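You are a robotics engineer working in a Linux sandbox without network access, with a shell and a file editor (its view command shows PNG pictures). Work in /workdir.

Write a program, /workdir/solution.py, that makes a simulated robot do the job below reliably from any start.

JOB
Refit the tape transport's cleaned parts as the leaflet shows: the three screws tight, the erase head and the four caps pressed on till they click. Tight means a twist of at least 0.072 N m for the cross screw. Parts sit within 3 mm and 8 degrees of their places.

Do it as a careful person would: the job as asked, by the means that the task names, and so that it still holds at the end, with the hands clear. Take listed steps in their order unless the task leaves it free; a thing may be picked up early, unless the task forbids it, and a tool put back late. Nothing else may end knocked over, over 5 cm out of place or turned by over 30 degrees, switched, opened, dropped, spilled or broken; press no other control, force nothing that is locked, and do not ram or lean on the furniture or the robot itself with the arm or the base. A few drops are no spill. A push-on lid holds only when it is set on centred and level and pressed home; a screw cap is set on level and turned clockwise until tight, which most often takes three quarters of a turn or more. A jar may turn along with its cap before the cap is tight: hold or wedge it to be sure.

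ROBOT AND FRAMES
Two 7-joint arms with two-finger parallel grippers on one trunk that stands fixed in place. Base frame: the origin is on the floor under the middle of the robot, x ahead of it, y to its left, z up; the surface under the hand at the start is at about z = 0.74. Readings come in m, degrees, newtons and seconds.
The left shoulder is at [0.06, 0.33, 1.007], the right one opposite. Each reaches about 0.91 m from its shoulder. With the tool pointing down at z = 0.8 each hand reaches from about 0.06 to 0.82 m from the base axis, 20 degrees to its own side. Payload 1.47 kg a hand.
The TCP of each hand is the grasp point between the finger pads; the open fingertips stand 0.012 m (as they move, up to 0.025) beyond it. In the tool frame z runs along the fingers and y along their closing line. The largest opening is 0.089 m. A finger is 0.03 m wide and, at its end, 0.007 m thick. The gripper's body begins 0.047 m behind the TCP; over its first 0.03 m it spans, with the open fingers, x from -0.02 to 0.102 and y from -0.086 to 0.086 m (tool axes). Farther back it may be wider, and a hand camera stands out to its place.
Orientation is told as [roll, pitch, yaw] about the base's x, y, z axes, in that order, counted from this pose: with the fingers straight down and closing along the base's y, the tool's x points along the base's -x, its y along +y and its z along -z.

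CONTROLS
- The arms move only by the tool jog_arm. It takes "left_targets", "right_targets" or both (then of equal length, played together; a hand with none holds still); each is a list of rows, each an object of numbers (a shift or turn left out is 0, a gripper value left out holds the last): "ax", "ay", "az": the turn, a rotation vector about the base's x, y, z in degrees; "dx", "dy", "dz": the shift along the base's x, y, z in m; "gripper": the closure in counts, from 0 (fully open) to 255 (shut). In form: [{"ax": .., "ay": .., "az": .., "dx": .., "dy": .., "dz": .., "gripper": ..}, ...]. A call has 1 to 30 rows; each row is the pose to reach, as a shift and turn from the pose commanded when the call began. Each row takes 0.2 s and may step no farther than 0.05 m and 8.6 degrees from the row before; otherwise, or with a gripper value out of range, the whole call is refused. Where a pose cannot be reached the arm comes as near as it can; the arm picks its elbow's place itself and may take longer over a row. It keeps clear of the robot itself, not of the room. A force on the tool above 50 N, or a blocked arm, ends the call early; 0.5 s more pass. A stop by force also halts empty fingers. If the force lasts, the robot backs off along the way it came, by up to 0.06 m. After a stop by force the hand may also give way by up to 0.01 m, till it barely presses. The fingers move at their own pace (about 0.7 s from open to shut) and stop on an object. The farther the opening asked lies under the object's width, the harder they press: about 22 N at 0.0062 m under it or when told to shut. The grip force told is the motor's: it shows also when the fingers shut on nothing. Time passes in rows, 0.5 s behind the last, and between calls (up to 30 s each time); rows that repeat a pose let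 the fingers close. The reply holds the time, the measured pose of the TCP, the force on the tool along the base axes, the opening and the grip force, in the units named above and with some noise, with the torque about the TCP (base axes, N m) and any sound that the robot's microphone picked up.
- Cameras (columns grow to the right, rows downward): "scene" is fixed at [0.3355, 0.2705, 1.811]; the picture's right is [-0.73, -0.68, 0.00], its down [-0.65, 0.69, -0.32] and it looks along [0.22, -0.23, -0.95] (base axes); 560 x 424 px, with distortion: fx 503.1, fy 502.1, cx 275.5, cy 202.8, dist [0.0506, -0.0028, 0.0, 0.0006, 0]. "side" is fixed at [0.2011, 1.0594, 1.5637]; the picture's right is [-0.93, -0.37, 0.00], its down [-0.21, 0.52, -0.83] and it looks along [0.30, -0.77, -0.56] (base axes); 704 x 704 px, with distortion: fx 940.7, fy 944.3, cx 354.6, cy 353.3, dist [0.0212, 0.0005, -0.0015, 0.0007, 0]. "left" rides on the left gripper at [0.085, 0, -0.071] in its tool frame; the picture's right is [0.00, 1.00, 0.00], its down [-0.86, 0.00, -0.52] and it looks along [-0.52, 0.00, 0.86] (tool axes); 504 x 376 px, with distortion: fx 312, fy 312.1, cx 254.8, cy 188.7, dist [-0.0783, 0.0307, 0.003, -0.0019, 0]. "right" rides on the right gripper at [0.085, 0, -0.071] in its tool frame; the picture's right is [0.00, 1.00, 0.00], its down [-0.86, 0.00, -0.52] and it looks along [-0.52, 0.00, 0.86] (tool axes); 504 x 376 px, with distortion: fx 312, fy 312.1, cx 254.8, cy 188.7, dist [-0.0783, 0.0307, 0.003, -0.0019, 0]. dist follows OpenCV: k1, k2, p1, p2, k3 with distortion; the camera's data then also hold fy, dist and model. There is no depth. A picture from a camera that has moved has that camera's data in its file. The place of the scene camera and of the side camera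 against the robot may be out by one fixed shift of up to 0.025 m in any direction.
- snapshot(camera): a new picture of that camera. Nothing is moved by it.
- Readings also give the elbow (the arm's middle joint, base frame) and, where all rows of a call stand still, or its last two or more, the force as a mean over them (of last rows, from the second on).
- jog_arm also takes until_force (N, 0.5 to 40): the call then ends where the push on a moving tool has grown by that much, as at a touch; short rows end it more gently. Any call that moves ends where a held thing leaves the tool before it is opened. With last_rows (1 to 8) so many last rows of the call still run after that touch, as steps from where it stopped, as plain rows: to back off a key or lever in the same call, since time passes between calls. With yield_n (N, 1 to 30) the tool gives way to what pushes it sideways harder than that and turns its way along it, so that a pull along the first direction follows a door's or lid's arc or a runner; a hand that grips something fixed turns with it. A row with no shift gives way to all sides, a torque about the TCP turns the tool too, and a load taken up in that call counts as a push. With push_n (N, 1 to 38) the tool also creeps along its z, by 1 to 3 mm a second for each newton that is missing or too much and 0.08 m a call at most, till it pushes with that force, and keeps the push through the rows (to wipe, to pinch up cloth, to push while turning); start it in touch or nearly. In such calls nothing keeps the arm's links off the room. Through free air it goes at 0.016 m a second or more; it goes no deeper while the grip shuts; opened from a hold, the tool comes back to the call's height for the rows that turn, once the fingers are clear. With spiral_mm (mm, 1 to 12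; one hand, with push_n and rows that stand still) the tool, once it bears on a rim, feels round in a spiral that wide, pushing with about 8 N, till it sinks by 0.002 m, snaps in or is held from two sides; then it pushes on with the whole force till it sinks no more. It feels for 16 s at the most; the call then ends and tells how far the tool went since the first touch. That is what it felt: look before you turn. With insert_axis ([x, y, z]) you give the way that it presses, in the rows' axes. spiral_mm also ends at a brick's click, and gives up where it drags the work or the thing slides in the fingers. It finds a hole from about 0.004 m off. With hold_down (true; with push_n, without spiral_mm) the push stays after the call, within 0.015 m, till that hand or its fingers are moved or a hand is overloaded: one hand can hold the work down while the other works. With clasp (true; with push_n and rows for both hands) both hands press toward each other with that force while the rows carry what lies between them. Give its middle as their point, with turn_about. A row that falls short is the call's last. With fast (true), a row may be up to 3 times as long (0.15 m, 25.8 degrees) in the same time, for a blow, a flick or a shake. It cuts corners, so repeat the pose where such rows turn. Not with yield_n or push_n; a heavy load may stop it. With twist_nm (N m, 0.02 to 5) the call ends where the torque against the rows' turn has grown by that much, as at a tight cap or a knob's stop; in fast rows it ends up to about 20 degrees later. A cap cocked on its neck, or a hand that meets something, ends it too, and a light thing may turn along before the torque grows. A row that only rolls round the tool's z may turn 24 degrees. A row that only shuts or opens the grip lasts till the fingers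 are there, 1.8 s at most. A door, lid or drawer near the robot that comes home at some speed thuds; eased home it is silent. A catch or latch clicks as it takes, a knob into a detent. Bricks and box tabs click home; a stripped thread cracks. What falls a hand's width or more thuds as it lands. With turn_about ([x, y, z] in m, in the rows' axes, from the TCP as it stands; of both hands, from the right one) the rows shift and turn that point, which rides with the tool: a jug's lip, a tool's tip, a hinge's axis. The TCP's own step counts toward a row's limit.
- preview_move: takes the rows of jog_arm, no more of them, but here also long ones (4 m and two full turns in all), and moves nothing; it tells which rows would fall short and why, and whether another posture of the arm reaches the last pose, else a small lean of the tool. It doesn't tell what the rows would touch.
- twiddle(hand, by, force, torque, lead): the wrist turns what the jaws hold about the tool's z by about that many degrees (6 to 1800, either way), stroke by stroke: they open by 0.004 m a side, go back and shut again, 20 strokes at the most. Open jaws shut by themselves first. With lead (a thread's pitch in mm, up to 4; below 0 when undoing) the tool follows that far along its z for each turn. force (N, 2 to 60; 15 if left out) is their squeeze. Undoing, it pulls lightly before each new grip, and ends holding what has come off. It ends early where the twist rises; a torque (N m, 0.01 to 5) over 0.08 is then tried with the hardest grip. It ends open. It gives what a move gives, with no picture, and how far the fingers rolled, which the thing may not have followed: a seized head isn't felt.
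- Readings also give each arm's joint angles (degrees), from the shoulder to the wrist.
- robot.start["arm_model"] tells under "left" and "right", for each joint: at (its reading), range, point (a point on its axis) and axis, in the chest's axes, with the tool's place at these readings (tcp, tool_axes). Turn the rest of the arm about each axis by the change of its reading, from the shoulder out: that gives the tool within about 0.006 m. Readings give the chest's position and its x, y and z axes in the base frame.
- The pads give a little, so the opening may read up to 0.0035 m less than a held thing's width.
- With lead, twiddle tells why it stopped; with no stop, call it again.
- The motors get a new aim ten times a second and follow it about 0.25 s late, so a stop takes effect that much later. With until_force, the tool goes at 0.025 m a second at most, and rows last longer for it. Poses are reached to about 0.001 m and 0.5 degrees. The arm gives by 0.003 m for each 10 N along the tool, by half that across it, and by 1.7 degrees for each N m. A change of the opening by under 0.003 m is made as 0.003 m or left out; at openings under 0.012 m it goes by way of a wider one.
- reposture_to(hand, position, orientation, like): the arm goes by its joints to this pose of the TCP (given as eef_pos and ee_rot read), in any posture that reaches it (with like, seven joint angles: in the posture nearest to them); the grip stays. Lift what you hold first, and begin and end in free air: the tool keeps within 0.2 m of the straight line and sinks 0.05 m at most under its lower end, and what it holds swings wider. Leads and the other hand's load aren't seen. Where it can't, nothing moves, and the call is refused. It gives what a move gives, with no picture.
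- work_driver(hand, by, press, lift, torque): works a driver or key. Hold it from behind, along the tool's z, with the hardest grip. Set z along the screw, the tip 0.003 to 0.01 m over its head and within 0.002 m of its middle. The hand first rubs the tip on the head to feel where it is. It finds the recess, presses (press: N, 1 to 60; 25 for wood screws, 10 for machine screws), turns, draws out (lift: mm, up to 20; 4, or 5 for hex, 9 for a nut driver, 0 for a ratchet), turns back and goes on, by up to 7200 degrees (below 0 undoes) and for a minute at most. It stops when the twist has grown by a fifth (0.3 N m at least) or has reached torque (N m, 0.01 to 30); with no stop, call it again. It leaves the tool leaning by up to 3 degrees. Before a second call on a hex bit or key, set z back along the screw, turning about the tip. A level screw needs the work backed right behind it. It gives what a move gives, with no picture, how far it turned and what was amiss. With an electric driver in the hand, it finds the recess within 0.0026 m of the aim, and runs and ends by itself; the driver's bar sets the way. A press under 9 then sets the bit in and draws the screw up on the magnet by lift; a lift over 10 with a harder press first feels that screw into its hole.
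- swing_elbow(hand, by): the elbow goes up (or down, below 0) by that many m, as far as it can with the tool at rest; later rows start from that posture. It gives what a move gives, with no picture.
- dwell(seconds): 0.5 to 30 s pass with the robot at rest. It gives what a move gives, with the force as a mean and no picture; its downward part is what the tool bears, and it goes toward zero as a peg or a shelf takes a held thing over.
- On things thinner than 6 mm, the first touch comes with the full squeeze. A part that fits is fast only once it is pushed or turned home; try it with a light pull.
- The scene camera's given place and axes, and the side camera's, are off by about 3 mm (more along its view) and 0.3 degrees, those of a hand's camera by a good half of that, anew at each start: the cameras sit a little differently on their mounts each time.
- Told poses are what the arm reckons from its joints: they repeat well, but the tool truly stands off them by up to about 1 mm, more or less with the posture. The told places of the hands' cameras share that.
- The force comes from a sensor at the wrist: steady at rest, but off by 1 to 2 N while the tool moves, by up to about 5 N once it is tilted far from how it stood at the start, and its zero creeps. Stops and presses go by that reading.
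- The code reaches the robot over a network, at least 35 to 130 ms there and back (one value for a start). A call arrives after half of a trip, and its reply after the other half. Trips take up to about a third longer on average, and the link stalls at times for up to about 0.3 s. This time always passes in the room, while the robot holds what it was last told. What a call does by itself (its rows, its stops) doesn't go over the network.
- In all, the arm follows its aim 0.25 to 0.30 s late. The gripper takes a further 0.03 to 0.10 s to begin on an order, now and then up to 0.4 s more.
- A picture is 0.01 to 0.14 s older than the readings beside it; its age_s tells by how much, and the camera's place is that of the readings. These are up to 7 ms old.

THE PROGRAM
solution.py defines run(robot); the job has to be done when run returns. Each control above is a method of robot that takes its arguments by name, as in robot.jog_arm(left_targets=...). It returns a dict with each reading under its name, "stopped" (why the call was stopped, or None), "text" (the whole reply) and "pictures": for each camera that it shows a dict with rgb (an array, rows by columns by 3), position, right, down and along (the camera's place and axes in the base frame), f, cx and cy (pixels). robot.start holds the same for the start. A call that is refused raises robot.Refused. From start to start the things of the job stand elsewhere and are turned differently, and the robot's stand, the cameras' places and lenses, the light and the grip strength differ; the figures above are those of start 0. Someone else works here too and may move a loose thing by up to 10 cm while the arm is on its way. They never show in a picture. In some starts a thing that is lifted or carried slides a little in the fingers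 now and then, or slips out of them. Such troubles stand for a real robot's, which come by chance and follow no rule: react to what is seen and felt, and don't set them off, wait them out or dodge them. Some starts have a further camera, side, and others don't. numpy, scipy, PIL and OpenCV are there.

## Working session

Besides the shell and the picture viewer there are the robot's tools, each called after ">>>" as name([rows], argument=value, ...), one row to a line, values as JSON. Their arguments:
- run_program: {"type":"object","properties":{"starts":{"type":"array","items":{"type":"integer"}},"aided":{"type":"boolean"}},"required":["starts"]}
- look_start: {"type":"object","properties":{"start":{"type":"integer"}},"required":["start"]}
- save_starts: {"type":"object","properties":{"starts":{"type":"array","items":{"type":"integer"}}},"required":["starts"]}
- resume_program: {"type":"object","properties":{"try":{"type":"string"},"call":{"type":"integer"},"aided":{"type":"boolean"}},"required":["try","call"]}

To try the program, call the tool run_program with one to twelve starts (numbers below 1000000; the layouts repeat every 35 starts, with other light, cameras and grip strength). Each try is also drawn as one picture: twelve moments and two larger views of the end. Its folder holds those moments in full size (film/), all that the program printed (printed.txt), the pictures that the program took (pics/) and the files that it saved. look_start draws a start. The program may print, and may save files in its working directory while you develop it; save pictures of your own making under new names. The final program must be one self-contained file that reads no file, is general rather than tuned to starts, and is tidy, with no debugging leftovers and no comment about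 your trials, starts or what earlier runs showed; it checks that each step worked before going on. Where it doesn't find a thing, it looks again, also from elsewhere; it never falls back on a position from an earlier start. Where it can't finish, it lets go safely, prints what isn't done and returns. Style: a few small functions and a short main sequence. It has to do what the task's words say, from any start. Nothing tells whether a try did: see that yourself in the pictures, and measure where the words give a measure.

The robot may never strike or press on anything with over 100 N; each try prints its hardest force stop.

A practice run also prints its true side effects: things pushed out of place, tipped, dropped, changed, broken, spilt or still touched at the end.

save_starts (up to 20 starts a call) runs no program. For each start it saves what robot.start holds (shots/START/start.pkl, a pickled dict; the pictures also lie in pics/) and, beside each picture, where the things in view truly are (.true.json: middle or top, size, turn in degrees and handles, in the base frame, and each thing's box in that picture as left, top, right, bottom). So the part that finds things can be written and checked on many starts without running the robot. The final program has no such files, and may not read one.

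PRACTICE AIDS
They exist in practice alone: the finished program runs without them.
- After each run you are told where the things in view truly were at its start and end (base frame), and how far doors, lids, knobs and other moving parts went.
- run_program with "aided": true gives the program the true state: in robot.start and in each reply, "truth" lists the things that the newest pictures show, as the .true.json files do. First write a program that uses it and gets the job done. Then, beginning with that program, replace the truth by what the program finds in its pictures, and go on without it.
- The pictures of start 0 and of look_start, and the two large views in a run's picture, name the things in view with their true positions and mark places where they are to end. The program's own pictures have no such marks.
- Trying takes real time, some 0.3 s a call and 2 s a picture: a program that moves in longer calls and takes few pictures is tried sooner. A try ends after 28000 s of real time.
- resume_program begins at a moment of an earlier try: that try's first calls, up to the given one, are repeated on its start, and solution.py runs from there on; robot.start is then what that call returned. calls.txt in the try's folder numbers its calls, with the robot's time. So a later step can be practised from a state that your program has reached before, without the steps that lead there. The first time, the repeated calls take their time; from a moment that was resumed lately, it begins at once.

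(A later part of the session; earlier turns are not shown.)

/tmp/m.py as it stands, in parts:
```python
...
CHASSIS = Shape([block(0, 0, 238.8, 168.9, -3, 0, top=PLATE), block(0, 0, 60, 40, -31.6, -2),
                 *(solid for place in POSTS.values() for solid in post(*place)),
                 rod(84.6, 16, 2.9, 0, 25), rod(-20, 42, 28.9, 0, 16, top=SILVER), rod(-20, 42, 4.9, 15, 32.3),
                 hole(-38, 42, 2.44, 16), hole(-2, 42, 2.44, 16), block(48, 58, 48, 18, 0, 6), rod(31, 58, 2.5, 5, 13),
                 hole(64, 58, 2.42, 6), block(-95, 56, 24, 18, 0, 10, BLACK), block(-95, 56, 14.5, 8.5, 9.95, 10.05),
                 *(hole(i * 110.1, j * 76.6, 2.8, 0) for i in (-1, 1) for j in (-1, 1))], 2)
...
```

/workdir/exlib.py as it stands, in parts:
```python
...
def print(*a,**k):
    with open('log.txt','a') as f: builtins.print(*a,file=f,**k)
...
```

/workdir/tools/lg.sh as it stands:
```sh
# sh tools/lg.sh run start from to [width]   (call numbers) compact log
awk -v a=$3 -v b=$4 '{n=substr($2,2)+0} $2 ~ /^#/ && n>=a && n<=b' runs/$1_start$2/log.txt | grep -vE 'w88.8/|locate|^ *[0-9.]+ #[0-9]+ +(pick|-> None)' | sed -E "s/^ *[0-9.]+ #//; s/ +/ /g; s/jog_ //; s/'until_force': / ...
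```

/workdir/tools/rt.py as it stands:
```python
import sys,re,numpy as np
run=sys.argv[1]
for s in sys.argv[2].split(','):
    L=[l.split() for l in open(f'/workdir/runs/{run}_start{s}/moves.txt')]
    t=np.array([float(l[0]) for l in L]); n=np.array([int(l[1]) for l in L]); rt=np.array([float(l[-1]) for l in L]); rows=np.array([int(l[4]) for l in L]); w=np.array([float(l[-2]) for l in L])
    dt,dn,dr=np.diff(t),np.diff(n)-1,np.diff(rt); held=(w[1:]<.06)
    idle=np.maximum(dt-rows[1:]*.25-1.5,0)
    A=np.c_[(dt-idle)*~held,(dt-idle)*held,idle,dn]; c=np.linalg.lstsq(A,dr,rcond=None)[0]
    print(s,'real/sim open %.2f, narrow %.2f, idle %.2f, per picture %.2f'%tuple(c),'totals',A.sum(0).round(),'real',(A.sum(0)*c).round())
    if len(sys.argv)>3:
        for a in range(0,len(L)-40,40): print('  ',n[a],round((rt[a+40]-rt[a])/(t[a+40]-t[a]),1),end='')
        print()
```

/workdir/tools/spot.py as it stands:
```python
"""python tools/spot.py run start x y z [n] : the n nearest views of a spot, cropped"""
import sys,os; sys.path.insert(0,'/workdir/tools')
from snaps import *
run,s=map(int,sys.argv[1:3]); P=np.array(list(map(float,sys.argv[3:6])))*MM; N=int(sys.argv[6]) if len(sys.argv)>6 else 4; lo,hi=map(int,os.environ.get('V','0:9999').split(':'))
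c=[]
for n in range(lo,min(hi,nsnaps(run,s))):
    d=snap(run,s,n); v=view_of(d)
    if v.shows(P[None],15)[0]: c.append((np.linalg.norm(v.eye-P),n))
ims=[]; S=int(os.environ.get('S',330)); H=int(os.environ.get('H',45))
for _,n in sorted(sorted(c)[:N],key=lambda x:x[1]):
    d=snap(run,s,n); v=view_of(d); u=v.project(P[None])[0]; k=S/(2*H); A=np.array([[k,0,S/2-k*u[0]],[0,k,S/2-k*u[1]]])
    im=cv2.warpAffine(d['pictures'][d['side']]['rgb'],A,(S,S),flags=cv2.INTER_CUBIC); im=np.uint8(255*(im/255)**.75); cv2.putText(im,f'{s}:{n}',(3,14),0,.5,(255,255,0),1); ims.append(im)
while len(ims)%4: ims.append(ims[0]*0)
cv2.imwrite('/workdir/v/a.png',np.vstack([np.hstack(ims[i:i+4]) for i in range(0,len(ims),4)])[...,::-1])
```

```bash
cd /workdir; for s in "10 327 424" "25 352 442"; do sh tools/lg.sh 029 $s 200 | grep -vE "^[0-9]+ (sight_driver|aim_driver|fit CHASSIS|\. R swin|swing|stroke|-> False|-> \[)"; done; python tools/rt.py 029 10,14,24,25,28 v; python - <<'E'
import numpy as np
L=[l.split() for l in open('/workdir/runs/029_start28/moves.txt')]
p=None
for l in L:
    if 136<=int(l[1])<=196 and p: print(l[1],l[3][:4],l[4],'dt %.1f'%(float(l[0])-float(p[0])),'real',int(l[-1])-int(p[-1]),end=' | ')
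    p=l
E
```

```text
327 fit screw v[61,62] moved [0.2,-0.3,0,-0.9,-0.7,-0.1] agree 0.47 n138
327 height 0.03621569227429955 aside 0.13573188724969906
327 choose_worker .
327 -> (R,[0,0,0]) 
327 tighten_screws . R
327 fetch_driver . [170,0,15,0,-90,0]
327 inspect . screwdriver [527.9,-442.5,761]
332 . R 2 {} [483.9,-422.5,807.6] F[0.1,-0.1,-0.6] w88.9/0.0 
334 -> <screwdriver [511.6,-542.5,755.2,0,86.9,80.9] [0.41,1.92,1]> 
337 . R 10 {uf5} [538.7,-375.9,783.4] F[0.2,0.3,-0.2] w46.0/0.1 
338 . R 6 {uf3} [538.5,-376,779.1] F[0.2,0.3,-0.4] w46.0/0.1 
339 . R 2 {} [538.6,-376,779.3] F[-0.2,0.4,0] w33.5/22.8 
340 pass_driver . (.,.) 2
340 hand_over . . 1
345 fit BLADE v[65] moved [0,1.3,0,-0.1,0,0.4] agree 0.33 n18
349 . L 16 {uf5} [495.3,28.5,969.8] F[-0.7,2,2] w49.9/0.1 
350 . L 2 {} [494.8,28.6,970.3] F[-1.4,2.5,4.3] w31.2/22.6 
351 . R 2 {} [450.3,-0.2,970.5] F[-1.5,2.2,-0.7] w50.3/0.0 
355 hand_over . . 1
359 fit BLADE v[66] moved [0,-1.3,0,0.3,0,-0.5] agree 0.42 n40
362 . R 16 {uf5} [478.9,-24.1,982.3] F[-0.7,1.9,-0.2] w50.3/0.0 
363 . R 2 {} [479,-24.3,982.8] F[-1.1,2.1,1.8] w29.6/23.0 
364 . L 2 {} [479.4,29.5,969.8] F[-0.3,0.4,0.9] w50.7/0.0 
368 tighten R audio head's screw
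368 gauge R
374 fit BLADE v[67,68] moved [11.3,0.9,0.4,-0.3,3.7,0] agree 0.67 n98
376 . R 18 {uf3} [691.6,-183,960.2] F[0,0.4,-0.1] w29.6/22.7 FORCE
381 fit BLADE v[69,70] moved [11.6,-0.1,0.5,0,3.7,0] agree 0.64 n96
383 . R 13 {uf4} [718.5,-226.2,983.1] F[-0.6,-0.1,-0.7] w29.6/22.7 FORCE
383 touch [ 0.415 -1.3145 -2.1213]
384 . R 23 {'push_n': 10,'twist_nm': 0.12} [717,-226,981.9] F[-1.4,-0.3,9.5] w29.6/23.1 
384 end [-0.3147 -1.7835 -3.306 ] rolled 189.46488778629714
393 fit BLADE v[71,72] moved [9.6,-0.2,0.5,0.1,3,0] agree 0.61 n96
395 . R 13 {uf4} [718.7,-225.5,982] F[0,-0.2,0.2] w29.6/22.9 FORCE
395 touch [ 0.406 -1.3115 -3.0165]
396 . R 23 {'push_n': 10,'twist_nm': 0.12} [717.7,-225.1,981.6] F[-1.4,-0.3,9.7] w29.6/23.0 
396 end [-0.2353 -0.6479 -3.4106] rolled 190.17076297365023
405 fit BLADE v[73,74] moved [10.7,0.1,0.7,0,3.4,0] agree 0.65 n96
409 . R 13 {uf4} [719,-226.4,982.3] F[-0.3,-0.3,-0.2] w29.6/23.0 FORCE
409 touch [ 0.2486 -1.3272 -2.7794]
410 . R 23 {'push_n': 10,'twist_nm': 0.12} [717.4,-226.4,980.9] F[-1.9,-0.8,8.9] w29.6/23.2 
410 end [-0.6359 -2.631 -4.1673] rolled 190.2145106052029
419 fit BLADE v[75,76] moved [9.2,-0.3,0.8,0.1,2.9,0] agree 0.64 n92
423 . R 13 {uf4} [719,-226.8,982.5] F[0.1,0.2,-1] w29.6/23.1 FORCE
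423 touch [ 0.2023 -0.7861 -2.5625]
424 . R 23 {'push_n': 10,'twist_nm': 0.12} [717.2,-226.5,980.5] F[-2.1,-0.5,10.3] w29.6/22.8 
424 end [-0.5365 -2.2396 -4.5489] rolled 190.43251760140515
424 !! TimeUp Traceback (most recent call last):
424 end; real 3009 cpu 154
352 fit screw v[49,50] moved [0.2,0.6,-0.3,0.7,0.2,0.2] agree 0.53 n136
352 height -0.315905132917349 aside 0.5140815279720544
352 choose_worker .
352 -> (L,[0,0,0]) 
352 tighten_screws . L
352 fetch_driver . [125,0,15,0,-90,0]
352 inspect . screwdriver [583.7,-288.8,760.9]
360 . R 2 {} [573.1,-248.9,813.6] F[-0.7,0,-0.4] w88.3/0.1 
362 -> <screwdriver [583.3,-390.7,755.4,0,86.9,90] [0.43,1.93,1]> 
366 . R 10 {uf5} [583.1,-265.8,781] F[-0.8,0.3,-0.3] w46.1/0.1 
367 . R 6 {uf3} [583,-265.8,776.4] F[-0.7,0.3,-0.3] w46.1/0.1 
368 . R 2 {} [583.2,-265.7,777.3] F[-1.4,0.3,2.2] w31.2/25.0 
369 pass_driver . (.) 1
369 hand_over . . 1
372 fit BLADE v[53] moved [0,1.1,0.1,-0.1,0,0.5] agree 0.58 n38
375 . L 15 {uf5} [480,24.3,983.2] F[-0.4,0.7,0.3] w49.9/0.1 
376 . L 2 {} [480,24.6,982.7] F[-0.4,2.4,0.2] w29.5/25.7 
377 . R 2 {} [479.4,-27.9,969.3] F[-0.7,0.7,-0.4] w49.9/0.0 
381 tighten L audio head's screw
381 gauge L
386 fit BLADE v[54,55] moved [11.5,-2,0.4,0.7,3.7,0] agree 0.65 n98
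388 . L 18 {uf3} [609.2,22.8,960.3] F[0,0,0] w29.3/25.1 FORCE
393 fit BLADE v[56,57] moved [11.7,0.2,0.5,-0.1,3.7,0] agree 0.67 n96
397 . L 13 {uf4} [631.5,69.7,983.4] F[-0.3,-1.1,0.1] w29.3/24.6 FORCE
397 touch [-0.5969 -1.772 -1.9733]
398 . L 23 {'push_n': 10,'twist_nm': 0.12} [630.7,70,982.3] F[-1.6,-0.8,9.5] w29.3/24.9 
398 end [ 2.0294 -1.6327 -3.0817] rolled 190.15052581820777
407 fit BLADE v[58,59] moved [11.4,2,0.4,-0.7,3.6,0] agree 0.70 n96
411 . L 13 {uf4} [630.1,69.3,984.5] F[0,-0.2,-0.1] w29.3/24.9 FORCE
411 touch [ 0.2026 0.0781 -0.8817]
412 . L 23 {'push_n': 10,'twist_nm': 0.12} [630.1,70.8,982] F[-2.4,1.4,9.9] w29.3/24.8 
412 end [ 0.2893 -1.1586 -3.3806] rolled 190.32879233669692
421 fit BLADE v[60,61] moved [10.1,0.1,0.5,0,3.2,0] agree 0.74 n96
426 . L 13 {uf4} [629.7,69.9,982.8] F[-0.2,-0.6,0] w29.3/24.7 FORCE
426 touch [-0.4721 -1.9208 -2.5958]
427 . L 23 {'push_n': 10,'twist_nm': 0.12} [630.4,71,981.5] F[-1.9,-0.4,9.4] w29.3/25.0 
427 end [-0.015 0.1095 -3.9001] rolled 189.8487548018881
436 fit BLADE v[62,63] moved [19.6,-0.5,0.9,0.2,6.3,-0.1] agree 0.61 n104
441 . L 13 {uf4} [629.7,69.4,983.5] F[-0.2,-1.3,-0.1] w29.5/24.7 FORCE
441 touch [-0.3237 -1.3325 -1.9272]
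442 . L 23 {'push_n': 10,'twist_nm': 0.12} [629.1,69.7,983.4] F[-3,-0.2,8.4] w29.5/25.3 
442 end [-3.7247 -1.1153 -2.0108] rolled 190.2438052881592
442 !! TimeUp Traceback (most recent call last):
442 end; real 3008 cpu 126
10 real/sim open 4.31, narrow 3.68, idle 3.99, per picture -3.50 totals [282. 438.  92.  77.] real [1216. 1612.  367. -269.]
   1 8.9   57 2.8   105 3.3   150 2.9   197 2.2   250 2.4   300 2.5   347 3.2
14 real/sim open 4.51, narrow 3.47, idle 3.16, per picture -4.05 totals [451. 257. 167.  95.] real [2030.  891.  527. -385.]
   1 3.3   57 7.4   109 2.9   156 2.7   203 3.3   246 2.4   296 2.6   346 2.9   398 2.5
24 real/sim open 2.17, narrow 2.92, idle 2.11, per picture 6.99 totals [606. 180. 179. 119.] real [1315.  525.  377.  832.]
   1 10.3   57 2.6   106 2.4   157 2.4   204 2.4   256 2.7   303 2.3   352 2.1   408 2.3
25 real/sim open 5.45, narrow 3.83, idle 5.01, per picture -5.63 totals [291. 456.  69.  64.] real [1584. 1747.  344. -361.]
   1 8.8   57 2.6   105 2.6   149 2.5   193 2.6   238 2.4   284 2.2   329 2.7   375 4.1
28 real/sim open 8.00, narrow 4.84, idle 4.35, per picture -6.76 totals [137. 465.  69.  56.] real [1099. 2252.  302. -378.]
   1 8.7   57 2.9   104 3.5   149 3.7   197 4.9   244 4.0   291 2.7
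137 jog_ 8 dt 3.5 real 9 | 138 swin 0 dt 2.3 real 4 | 139 jog_ 3 dt 1.3 real 2 | 141 jog_ 2 dt 1.7 real 5 | 142 jog_ 3 dt 1.4 real 4 | 144 jog_ 7 dt 3.9 real 11 | 145 jog_ 3 dt 1.3 real 3 | 146 jog_ 10 dt 2.8 real 5 | 147 jog_ 6 dt 2.8 real 6 | 148 jog_ 2 dt 1.9 real 11 | 149 jog_ 4 dt 1.5 real 6 | 150 jog_ 6 dt 2.1 real 6 | 151 jog_ 3 dt 1.4 real 3 | 153 jog_ 9 dt 3.1 real 10 | 154 jog_ 3 dt 1.3 real 5 | 155 jog_ 16 dt 3.9 real 9 | 156 jog_ 2 dt 2.3 real 6 | 157 jog_ 2 dt 1.4 real 4 | 158 jog_ 6 dt 2.0 real 4 | 159 jog_ 8 dt 2.4 real 7 | 160 jog_ 8 dt 2.4 real 6 | 161 jog_ 3 dt 1.3 real 4 | 163 jog_ 8 dt 2.8 real 10 | 164 jog_ 8 dt 2.3 real 7 | 165 jog_ 3 dt 2.3 real 6 | 167 jog_ 2 dt 2.1 real 8 | 168 jog_ 18 dt 2.9 real 11 | 169 jog_ 5 dt 1.7 real 8 | 171 jog_ 2 dt 1.5 real 6 | 172 jog_ 3 dt 1.4 real 4 | 174 jog_ 4 dt 2.5 real 9 | 175 jog_ 13 dt 2.3 real 11 | 176 jog_ 23 dt 6.3 real 48 | 177 jog_ 4 dt 1.5 real 7 | 178 jog_ 3 dt 1.4 real 3 | 179 jog_ 3 dt 1.3 real 4 | 181 jog_ 8 dt 2.8 real 8 | 182 jog_ 8 dt 2.3 real 5 | 183 jog_ 8 dt 2.4 real 6 | 184 jog_ 3 dt 2.2 real 6 | 186 jog_ 4 dt 2.4 real 8 | 187 jog_ 3 dt 1.4 real 3 | 188 jog_ 3 dt 1.3 real 4 | 189 jog_ 13 dt 2.6 real 10 | 190 jog_ 23 dt 5.4 real 46 | 191 jog_ 4 dt 1.5 real 7 | 192 jog_ 3 dt 1.4 real 3 | 193 jog_ 3 dt 1.3 real 3 | 195 jog_ 9 dt 3.9 real 12 | 196 jog_ 8 dt 2.3 real 6 | 
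```

```bash
cd /workdir; cat > tools/lq.sh <<'E'
sh tools/lg.sh $1 $2 $3 $4 ${5:-200} | grep -vE "^[0-9]+ (sight_driver|aim_driver|fit CHASSIS|\. [LR] swin|swing|stroke|-> False|feel_in|sight_seat|misfit|recover)" | sed -E 's/ F\[[^]]*\]//' 
E
sh tools/lq.sh 029 10 207 327; echo; sh tools/lq.sh 029 14 258 458
```

```text
207 fit screw v[36,37] moved [-0.1,-0.1,-0.4,-0.2,0.1,-0.1] agree 0.40 n136
207 -> [705.5,-122.1,794.5,0,-0.5,-91.3] 
207 height -0.4418204786573732 aside 0.1409786979572941
207 refit . right drum screw
207 inspect . screw [607.8,-339.8,751.2]
213 -> <screw [597.7,-337.6,750,0,-82.5,165.4] [0.3,1.78,1]> 
213 plan . <screw [597.7,-337.6,750,0,-82.5,165.4] [0.3,1.78,1]> (right drum screw) 0
213 -> (R,[614.6,-342,775.1,180,0,-14.6],<screw [-17.5,0,25.1,180,82.5,180] []>,0.0084,0.0174,[514.8,-38.3,750,0,82.5,120]) 
217 . R 10 {uf5} [614.4,-342.6,779] w17.5/0.2 
218 . R 6 {uf3} [614.4,-342.6,775] w17.5/0.1 
219 . R 2 {} [614.6,-342.8,773.9] w0.0/18.4 
220 . R 2 {} [614.6,-342.9,773.9] w16.8/0.0 
220 !! Trouble the fingers did not find the screw 
221 inspect . screw [606.9,-340,751.2]
222 . R 2 {} [610.7,-299.6,804.3] w88.9/0.1 
225 . R 2 {} [583.8,-373.7,804.6] w88.9/0.0 
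227 inspect . screw [550,-366,753.2]
233 -> <screw [554.3,-383.3,762,180,-69.4,97.7] [0.25,1.81,0]> 
233 plan . <screw [554.3,-383.3,762,180,-69.4,97.7] [0.25,1.81,0]> (right drum screw) 0.5
233 !! OutOfReach no hand can get at the screw 
233 make_room . <screw [554.3,-383.3,762,180,-69.4,97.7] [0.25,1.81,0]>
234 survey .
272 stock v 44 chassis [662.9,-160.1,779.2,0,0,-90] missing [] cpu 24
272 inspect . screw [705.7,-324.9,751.2]
281 -> <screw [696,-325.6,749.9,0,-82.5,-178.3] [0.31,1.54,1]> 
281 plan . <screw [696,-325.6,749.9,0,-82.5,-178.3] [0.31,1.54,1]> (right drum screw) 1
281 -> (R,[713.5,-325.1,775,180,0,1.7],<screw [-17.5,0,25.1,180,82.5,180] []>,0.0084,0.0129,[514.8,-38.3,750,0,82.5,120]) 
285 . R 10 {uf5} [712.9,-325.7,778.9] w12.5/0.1 
286 . R 6 {uf3} [713.2,-325.7,774.7] w12.5/0.1 
287 . R 2 {} [713.2,-325.7,774.7] w9.0/22.7 
288 lay_down R [514.8,-38.3,750,0,-82.5,-60]
293 . R 10 {uf4} [505.8,-23.5,774.3] w9.0/22.9 FORCE
294 . R 2 {} [505.8,-23.5,774.3] w14.0/0.0 
295 inspect . screw [510,-30,751.2]
303 -> <screw [513.1,-39.5,749.9,0,-82.5,-60.3] [0.31,1.3,1]> 
303 plan . <screw [513.1,-39.5,749.9,0,-82.5,-60.3] [0.31,1.3,1]> (right drum screw) 1
303 -> (R,[497.1,-11.5,771.3,-180,-67.5,-60.3],<screw [-7.4,0,38,180,-15,180] []>,0.0084,0.0174,right drum screw) 
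309 . R 10 {uf5} [497.1,-11.9,775.7] w17.5/0.0 
310 . R 6 {uf3} [497.3,-11.9,771.9] w17.5/0.0 FORCE
311 . R 2 {} [497.3,-12,771.9] w9.4/23.1 
312 insert R right drum screw [0,0,0,0,0,-165]
316 fit screw v[60] moved [0.5,-0.2,-0.5,0.1,-0.3,0.2] agree 0.38 n120
319 . R 10 {uf2.5} [708.7,-175.1,832.7] w9.4/22.9 
319 probe [ 0.0004 -0.0002 0.0023]
320 . R 2 {} [708.6,-175,832.6] w14.0/0.0 
325 . R 2 {} [726.2,-114.5,851.7] w88.9/0.0 
327 fit screw v[61,62] moved [0.2,-0.3,0,-0.9,-0.7,-0.1] agree 0.47 n138
327 -> [705.4,-158.7,795.5,0.7,-1.2,-90.8] 
327 height 0.03621569227429955 aside 0.13573188724969906
327 choose_worker .
327 -> (R,[0,0,0]) 
327 tighten_screws . R
327 fetch_driver . [170,0,15,0,-90,0]
327 inspect . screwdriver [527.9,-442.5,761]

258 fit screw v[45,46] moved [0.3,-0.1,-0.2,0.9,0.5,-0.2] agree 0.50 n136
258 -> [684.8,-47.1,784.9,-0.1,1.1,-63.8] 
258 height -0.15358273986398885 aside 0.4290808778849901
258 refit . left drum screw
258 inspect . screw [781.1,-213.2,743.3]
264 -> <screw [790.9,-214.8,742,0,-82.5,-5.8] [0.37,1.33,1]> 
264 plan . <screw [790.9,-214.8,742,0,-82.5,-5.8] [0.37,1.33,1]> (left drum screw) 0
264 -> (R,[779.6,-213.6,767.6,180,-15,-5.8],<screw [4.4,0,27.7,180,-67.5,180] []>,0.0084,0.0174,[605.2,-201.7,750,0,82.5,-60]) 
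267 . R 10 {uf5} [779.7,-213,772.2] w17.3/0.1 
268 . R 6 {uf3} [780.3,-213.7,768.3] w17.3/0.3 
269 . R 2 {} [780,-213.5,768.1] w8.8/27.7 
270 lay_down R [605.2,-201.7,750,0,82.5,-60]
272 . R 7 {} [661.2,-212.3,800.8] w0.0/20.2 the held thing left the tool; the commanded pose is now the measured one
272 !! Trouble the right arm stopped: the held thing left the tool; the commanded pose is now the measured one 
273 survey .
312 stock v 49 chassis [604,-16.1,779.6,0.1,0,-63.2] missing ['screw'] cpu 20
312 inspect . screw [656,-239.4,751.2]
318 . R 2 {} [646.1,-199.8,804.5] w88.7/0.1 
320 -> <screw [657.8,-230.5,750,0,-82.5,81.2] [0.4,1.94,1]> 
320 plan . <screw [657.8,-230.5,750,0,-82.5,81.2] [0.4,1.94,1]> (left drum screw) 0.5
320 -> (R,[656.9,-236,773.2,-180,0,81.2],<screw [5.5,0,23.2,180,-82.5,180] []>,0.0084,0.0174,[605.2,-201.7,750,0,82.5,-60]) 
325 . R 10 {uf5} [657.1,-235.8,777.1] w17.6/0.0 
326 . R 6 {uf3} [657.4,-235.7,773.5] w17.6/0.1 
327 . R 2 {} [657.3,-235.5,773.2] w8.8/28.7 
328 lay_down R [605.2,-201.7,750,0,82.5,-60]
331 . R 10 {uf4} [607.9,-205.9,773.2] w8.8/27.7 FORCE
332 . R 2 {} [608,-205.7,773.4] w13.7/0.1 
333 inspect . screw [610,-210,751.2]
341 -> <screw [605.2,-201.5,749.9,0,-82.5,118.9] [0.35,1.32,1]> 
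341 plan . <screw [605.2,-201.5,749.9,0,-82.5,118.9] [0.35,1.32,1]> (left drum screw) 0.5
341 -> (R,[619.5,-227.5,773.1,-180,-60,118.9],<screw [-5.2,0,37.2,180,-22.5,180] []>,0.0084,0.0174,left drum screw) 
345 . R 10 {uf5} [619.7,-227.3,776.5] w17.6/0.1 
346 . R 6 {uf3} [619.9,-227.5,773.6] w17.3/0.0 
347 . R 2 {} [620.4,-227.3,773.5] w8.8/27.7 
348 insert R left drum screw [0,0,0,0,0,0]
353 fit screw v[65] moved [-0.6,0,-0.4,0.8,0.5,0.1] agree 0.42 n114
359 . R 10 {uf2.5} [616.4,54.9,831] w8.8/28.4 
359 probe [0.0002 0.0003 0.0026]
360 . R 2 {} [616,53.6,831] w14.0/0.1 
366 . R 2 {} [669.2,16.5,851.8] w88.7/0.1 
368 fit screw v[66,67] moved [0,0.3,-0.1,1,1.4,0.1] agree 0.55 n140
368 -> [624.7,36.7,795.4,-0.7,1.4,-63] 
368 height -0.06910713498764487 aside 0.30785989824336935
368 refit . right drum screw
368 inspect . screw [536,-292,753.2]
374 inspect . screw [544,-268,753.2]
379 . R 2 {} [509.7,-244.3,806.3] w88.7/0.0 
381 inspect . screw [644,-438,753.2]
385 . R 2 {} [661.6,-475.4,806.3] w88.7/0.1 
387 inspect . screw [546,-216,753.2]
391 . R 2 {} [512.2,-192.1,806.2] w88.7/0.1 
393 survey .
431 stock v 76 chassis [604.1,-16.2,779.8,0.1,0,-63.2] missing [] cpu 27
431 inspect . screw [561.9,-219,761.9]
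439 -> <screw [552.1,-228.7,756.8,180,-87.8,90.7] [0.28,1.31,0]> 
439 -> <screw [552.1,-228.7,756.8,180,-87.8,90.7] [0.28,1.31,0]> cpu 38
439 plan . <screw [552.1,-228.7,756.8,180,-87.8,90.7] [0.28,1.31,0]> (right drum screw) 0
439 !! OutOfReach no hand can get at the screw 
439 make_room . <screw [552.1,-228.7,756.8,180,-87.8,90.7] [0.28,1.31,0]>
440 inspect . screw [552,-219.1,756.4]
446 -> <screw [550.5,-223.2,759.4,180,-74.2,85.6] [0.25,1.66,0]> 
446 plan . <screw [550.5,-223.2,759.4,180,-74.2,85.6] [0.25,1.66,0]> (right drum screw) 0.5
446 !! OutOfReach no hand can get at the screw 
446 make_room . <screw [550.5,-223.2,759.4,180,-74.2,85.6] [0.25,1.66,0]>
447 survey .
458 !! TimeUp Traceback (most recent call last):
458 end; real 3001 cpu 243
```

```bash
cd /workdir; python tools/omos.py 29 14 2 400 900 -620 200; cp v/a.png v/b.png; V=38:44 H=60 python tools/spot.py 29 10 607 -340 751 8; cp v/a.png v/c.png;  python tools/omos.py 29 24 2 400 900 -600 220;
```

```text
(no output)
```

View /workdir/v/b.png

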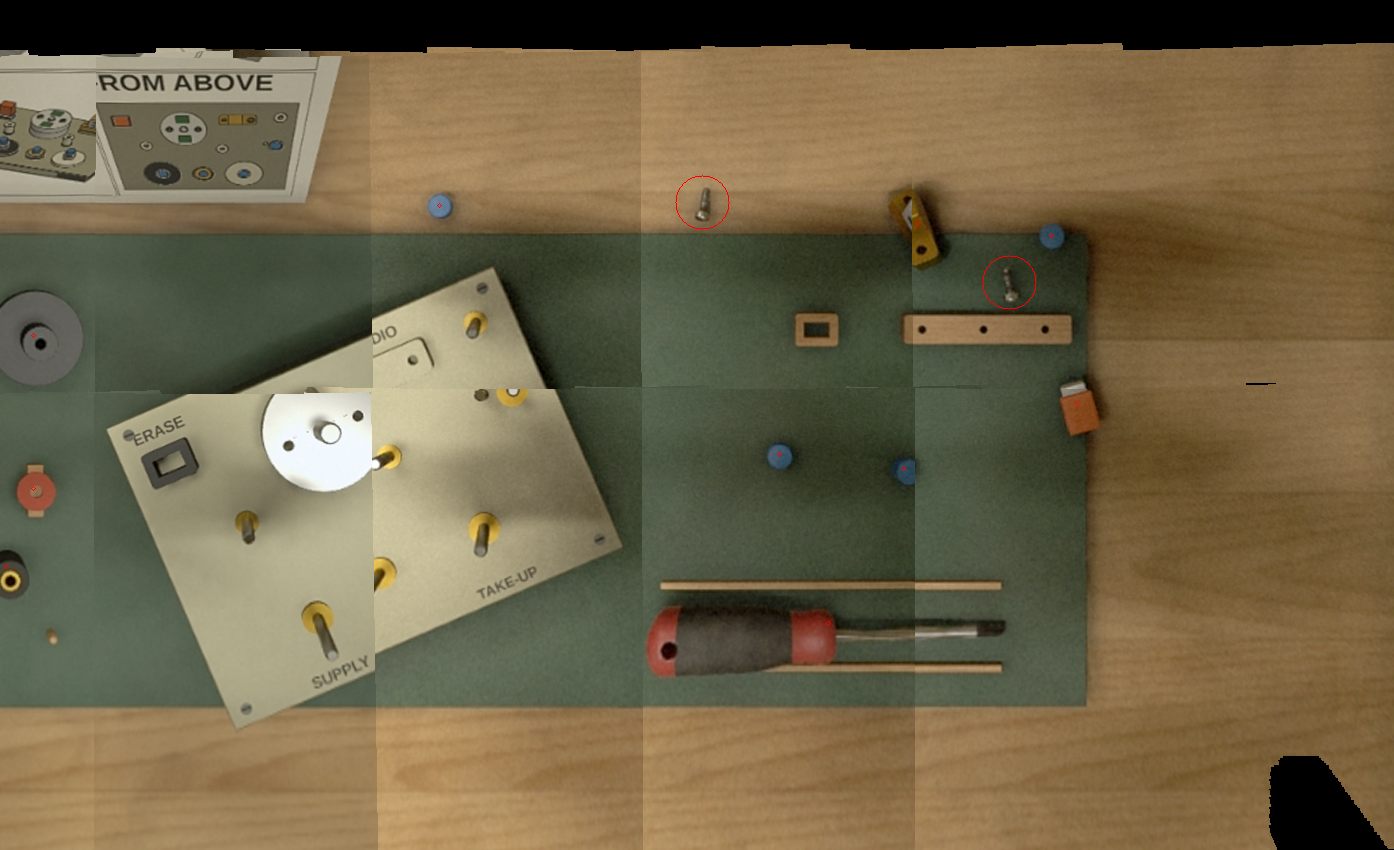

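View /workdir/v/c.png

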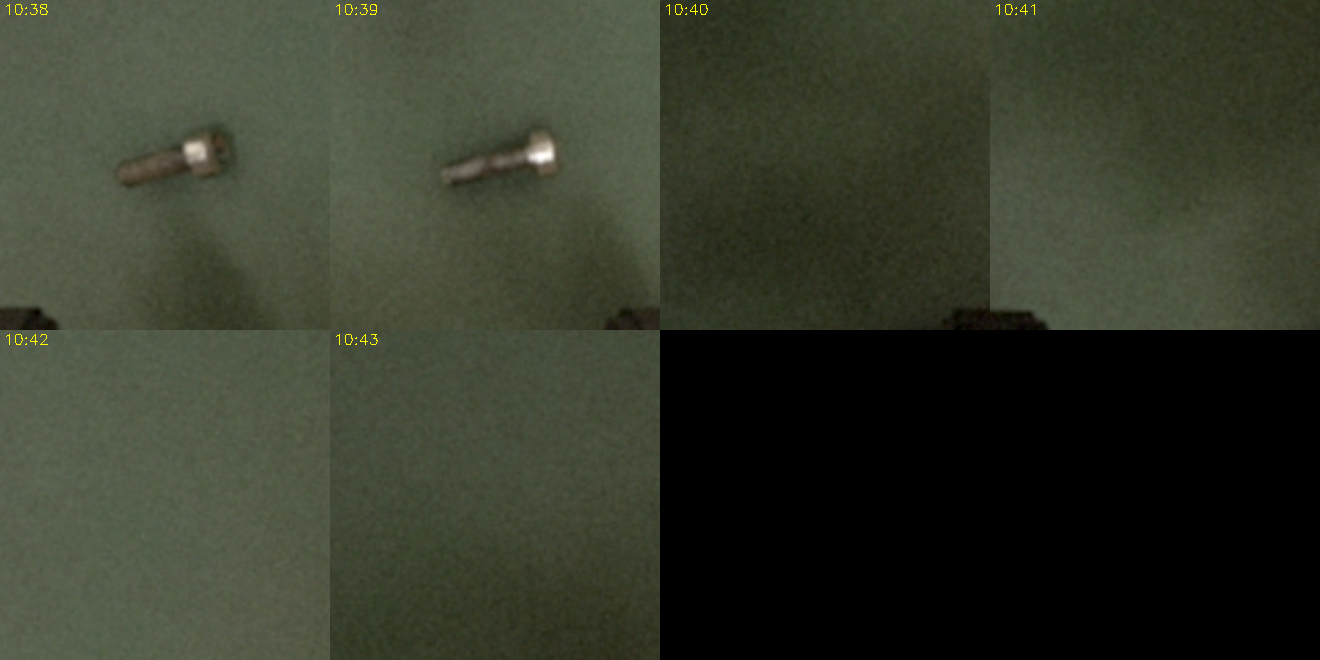

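View /workdir/v/a.png

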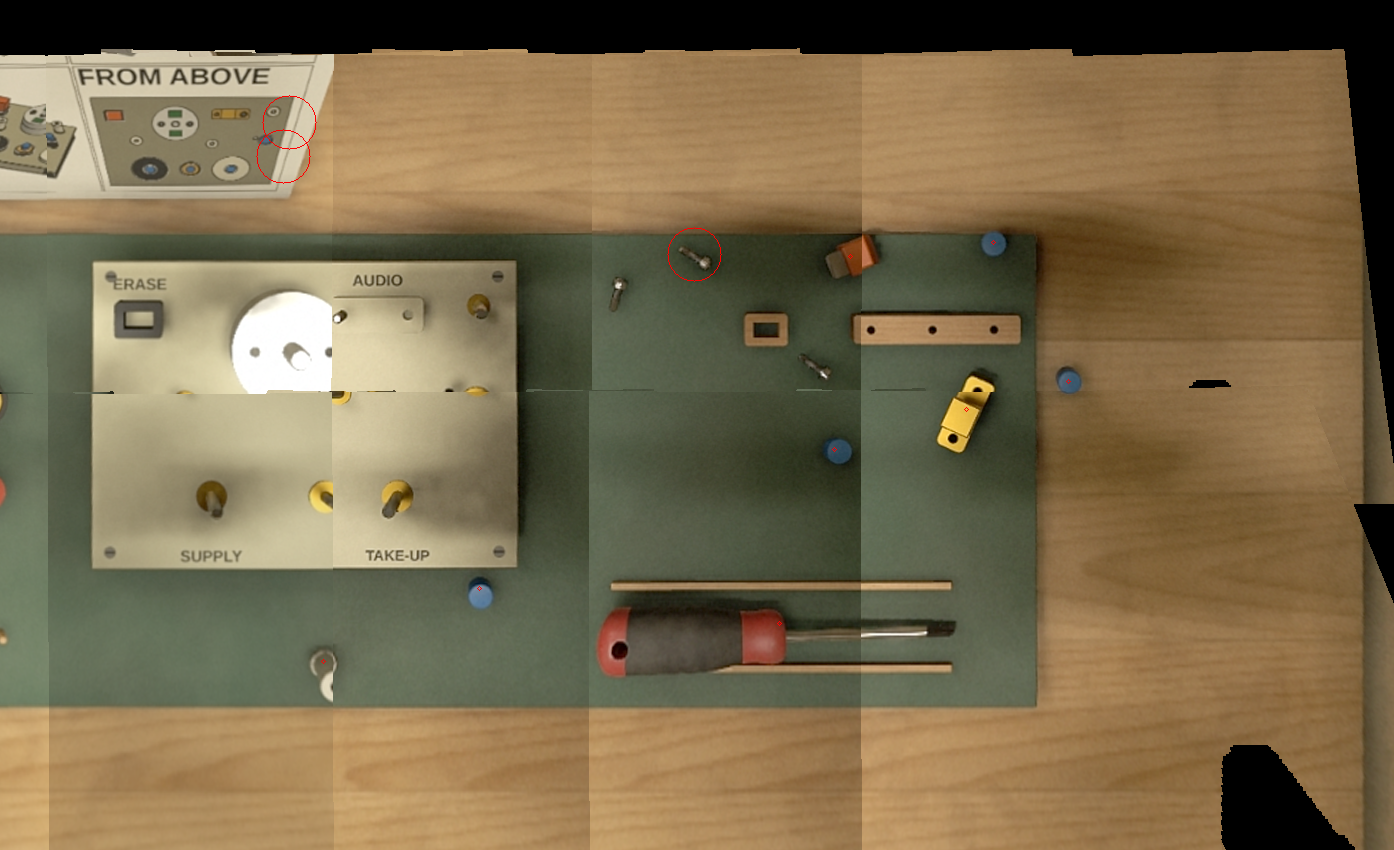

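```bash
cd /workdir; K=1.1 python tools/omos.py 29 14 76 250 950 -700 650; grep -n "SURROUNDINGS" -B1 -A4 src/15_models.py; cat src/10_shapes.py | sed -n 1,114p
```

```text
70-
71:SURROUNDINGS = Shape(placed(turn(X, 90), [prism([(156, -8), (330, -8), (330, 298)], -465, -24)])
72-                     + [block(0, -700, 1200, 200, -8, 1200), block(520, 0, 200, 2000, -8, 1200), block(0, 730, 1200, 200, -8, 200)], 99)

# ---------------------------------------------------------------- shapes (sizes in mm)

WHITE, BLACK, STEEL, SILVER, BRASS, RED, BLUE, GREEN, ORANGE, PLATE, NAVY = range(1, 12)


def prism(outline, z0, z1, side=0, top=None, taper=1.0):
    """A convex solid over an anticlockwise outline: its faces as (corners, colour)."""
    outline = np.array(outline, float)
    middle = outline.mean(0)
    low = np.c_[outline, np.full(len(outline), z0)] * MM
    high = np.c_[middle + taper * (outline - middle), np.full(len(outline), z1)] * MM
    walls = [(np.array([low[i - 1], low[i], high[i], high[i - 1]]), side) for i in range(len(low))]
    return [(low[::-1], top or side), (high, top or side)] + walls


def rod(x, y, radius, z0, z1, side=0, top=None, taper=1.0):
    around = np.linspace(0, 2 * np.pi, 36 if radius > 12 else 20, endpoint=False)
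    radius = radius * (1 + around[1] ** 2 / 12)
    return prism(np.c_[x + radius * np.cos(around), y + radius * np.sin(around)], z0, z1, side, top, taper)


def block(x, y, width, depth, z0, z1, side=0, top=None, rounding=0):
    signs = np.array([[1, 1], [-1, 1], [-1, -1], [1, -1]])
    bends = np.radians(np.arange(4)[:, None] * 90 + (np.linspace(0, 90, 4) if rounding else [0]))
    corners = (signs * [width / 2 - rounding, depth / 2 - rounding])[:, None]
    outline = corners + rounding * np.stack([np.cos(bends), np.sin(bends)], -1)
    return prism(outline.reshape(-1, 2) + [x, y], z0, z1, side, top)


def lathe(colour, *profile):
    """Solids for a turned body through (z, radius) stations."""
    return [rod(0, 0, r0, z0, z1, colour, taper=r1 / r0) for (z0, r0), (z1, r1) in zip(profile, profile[1:])]


def placed(pose, solids):
    return [[(apply(pose, corners), colour) for corners, colour in solid] for solid in solids]


def face_points(corners, gap):
    """Points spread over a convex face, about a gap apart."""
    middle = corners.mean(0)
    along = unit(corners[1] - corners[0])
    axes = np.array([along, np.cross(unit(np.cross(along, corners[2] - corners[1])), along)])
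    flat = (corners - middle) @ axes.T
    low, size = flat.min(0), np.ptp(flat, axis=0)
    counts = np.maximum(1, np.round(size / gap)).astype(int)
    grid = low + (np.indices(counts).reshape(2, -1).T + 0.5) * size / counts
    sides, arms = np.roll(flat, -1, 0) - flat, grid[:, None] - flat
    inside = (sides[:, 0] * arms[..., 1] - sides[:, 1] * arms[..., 0] >= 0).all(1)
    return middle + grid[inside] @ axes, np.prod(size / counts)


class Shape:
    """A thing made of convex solids, with points on its edges and on its skin."""

    def __init__(self, solids, gap=1.5, smooth=False):
        self.solids = solids
        self.starts = np.cumsum([0] + [len(solid) for solid in solids[:-1]])
        faces = [face for solid in solids for face in solid]
        self.normals = unit(np.array([np.cross(c[1] - c[0], c[2] - c[1]) for c, _ in faces]))
        self.offsets = np.array([normal @ c[0] for normal, (c, _) in zip(self.normals, faces)])
        self.corners = np.vstack([c for c, _ in faces])
        self.middle = (self.corners.min(0) + self.corners.max(0)) / 2
        self.radius = np.linalg.norm(self.corners - self.middle, axis=1).max()
        self.gap = gap * MM
        self.find_edges(self.gap, smooth)
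        self.spread_skin(faces, np.clip(self.radius / 9, MM, 0.004 if smooth else 1))
        self.feet = np.vstack([self.edge_points, self.skin_points])
        self.feet = self.feet[::1 + len(self.feet) // 300]

    def spread_skin(self, faces, gap):
        rows = []
        for normal, (corners, colour) in zip(self.normals, faces):
            points, area = face_points(corners, gap) if colour else ([], 0)
            rows += [[*point, *normal, area / MM ** 2, colour] for point in points]
        rows = np.reshape(rows, (-1, 8))
        rows = rows[self.distance(rows[:, :3] + 2e-5 * rows[:, 3:6]) > 0]
        self.skin_points, self.skin_normals = rows[:, :3], rows[:, 3:6]
        self.skin_sizes, self.skin_colours = rows[:, 6], rows[:, 7].astype(int)

    def find_edges(self, gap, smooth):
        rows = []
        for start, solid in zip(self.starts, self.solids):
            count = len(solid) - 2
            for i, (wall, _) in enumerate(solid[2:]):
                for a, b, other in ((0, 1, 0), (2, 3, 1), (1, 2, 2 + (i + 1) % count))[2 * smooth:]:
                    steps = int(round(np.linalg.norm(wall[b] - wall[a]) / gap)) or int(other < 2)
                    rows += [[*(wall[a] + (wall[b] - wall[a]) * (k + 0.5) / steps), *unit(wall[b] - wall[a]),
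                              start + 2 + i, start + other] for k in range(steps)]
        rows = np.array(rows)
        self.edge_points, self.edge_ways, self.edge_faces = rows[:, :3], rows[:, 3:6], rows[:, 6:].astype(int)
        self.edge_sharp = np.prod(self.normals[self.edge_faces], axis=1).sum(1) < 0.85

    def distance(self, points):
        """How far points lie outside (at the least), or inside if below 0."""
        heights = points @ self.normals.T - self.offsets
        return np.maximum.reduceat(heights, self.starts, axis=1).min(1)

    def hides(self, eye, points):
        """Which points lie behind the shape, seen from the eye."""
        rays, room = np.float32(points - eye).T, np.float32(self.offsets - self.normals @ eye)
        hidden = np.zeros(len(points), bool)
        for first, last in zip(self.starts, [*self.starts[1:], len(room)]):
            share = np.float32(self.normals[first:last] / (room[first:last, None] + 1e-12)) @ rays
            front = room[first:last] < 0
            hidden |= share[front].min(0, initial=1e6) * 0.998 > share[~front].max(0, initial=1)
        return hidden

    def edges_seen(self, eye):
        """Indices of the edge points that show from the eye: creases and outlines."""
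        front = (self.normals @ eye > self.offsets)[self.edge_faces]
        shown = np.flatnonzero(np.where(self.edge_sharp, front.any(1), front[:, 0] != front[:, 1]))
        return shown[~self.hides(eye, self.edge_points[shown])]
```

View /workdir/v/a.png

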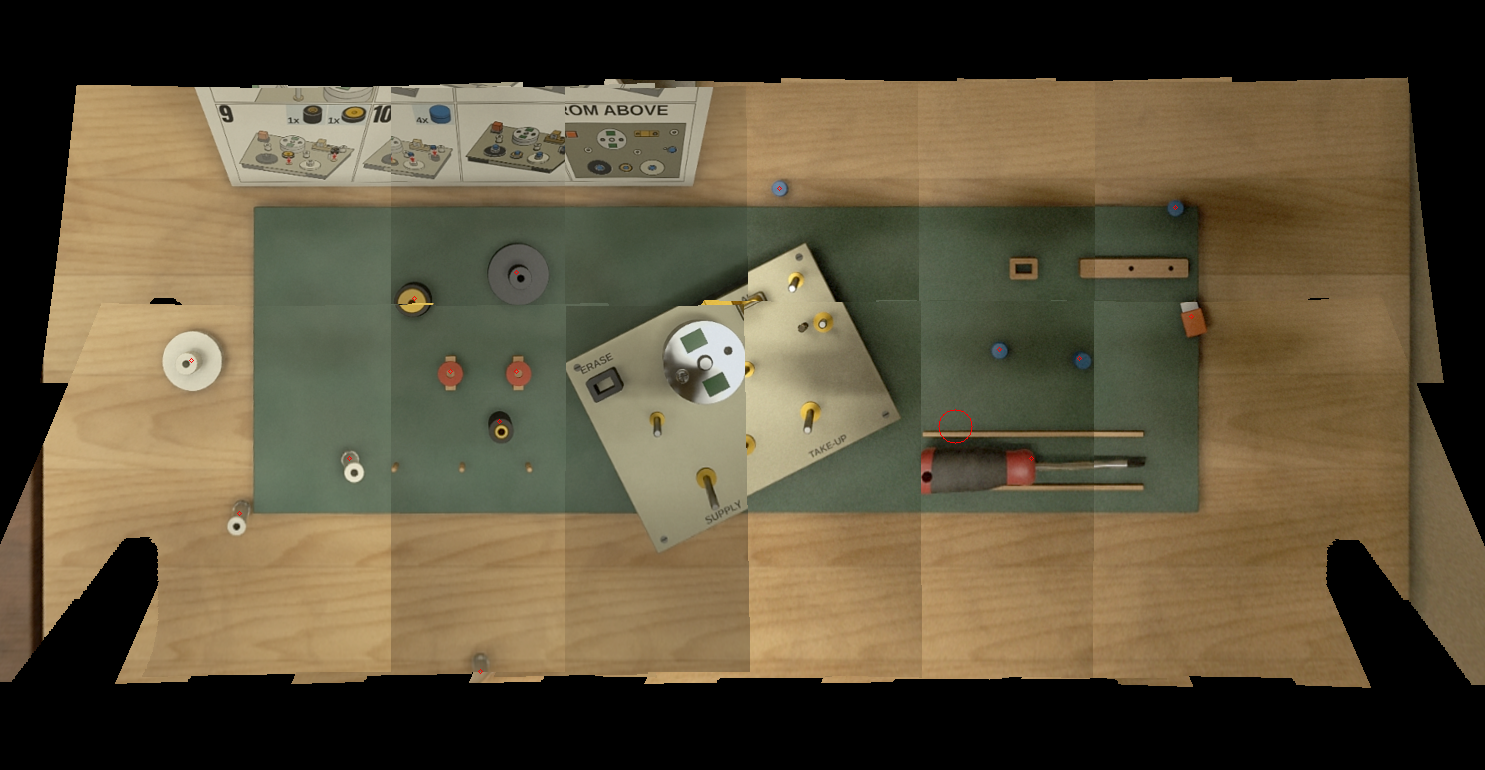

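```bash
cd /workdir; ls; wc -l src/*; ls runs | tail -30; free -m; nproc
```

```text
dev
ex1.py
ex10.py
ex11.py
ex12.py
ex2.py
ex3.py
ex4.py
ex5.py
ex6.py
ex7.py
ex8.py
ex9.py
exarm.py
exdrv.py
exlib.py
exscrew.py
exturn.py
exwork.py
fit
m1.py
mk.sh
mock
pics
runs
shots
solution.py
src
src_r2
start0
tools
v
   82 src/00_head.py
  114 src/10_shapes.py
   72 src/15_models.py
  113 src/20_view.py
   54 src/22_colour.py
  119 src/25_kinds.py
  245 src/27_bench.py
  227 src/30_arm.py
  129 src/40_plan.py
  342 src/50_skills.py
  257 src/60_driver.py
   31 src/70_main.py
 1785 total
026_start4
026_start5
026_start6
026_start7
026_start9
027_start26
028_start0
028_start1
028_start12
028_start15
028_start19
028_start2
028_start26
028_start3
028_start31
028_start5
028_start6
028_start7
029_start0
029_start10
029_start14
029_start17
029_start2
029_start20
029_start21
029_start22
029_start24
029_start25
029_start26
029_start28
               total        used        free      shared  buff/cache   available
Mem:            3984         363        3367          13         483        3621
Swap:              0           0           0
2
```

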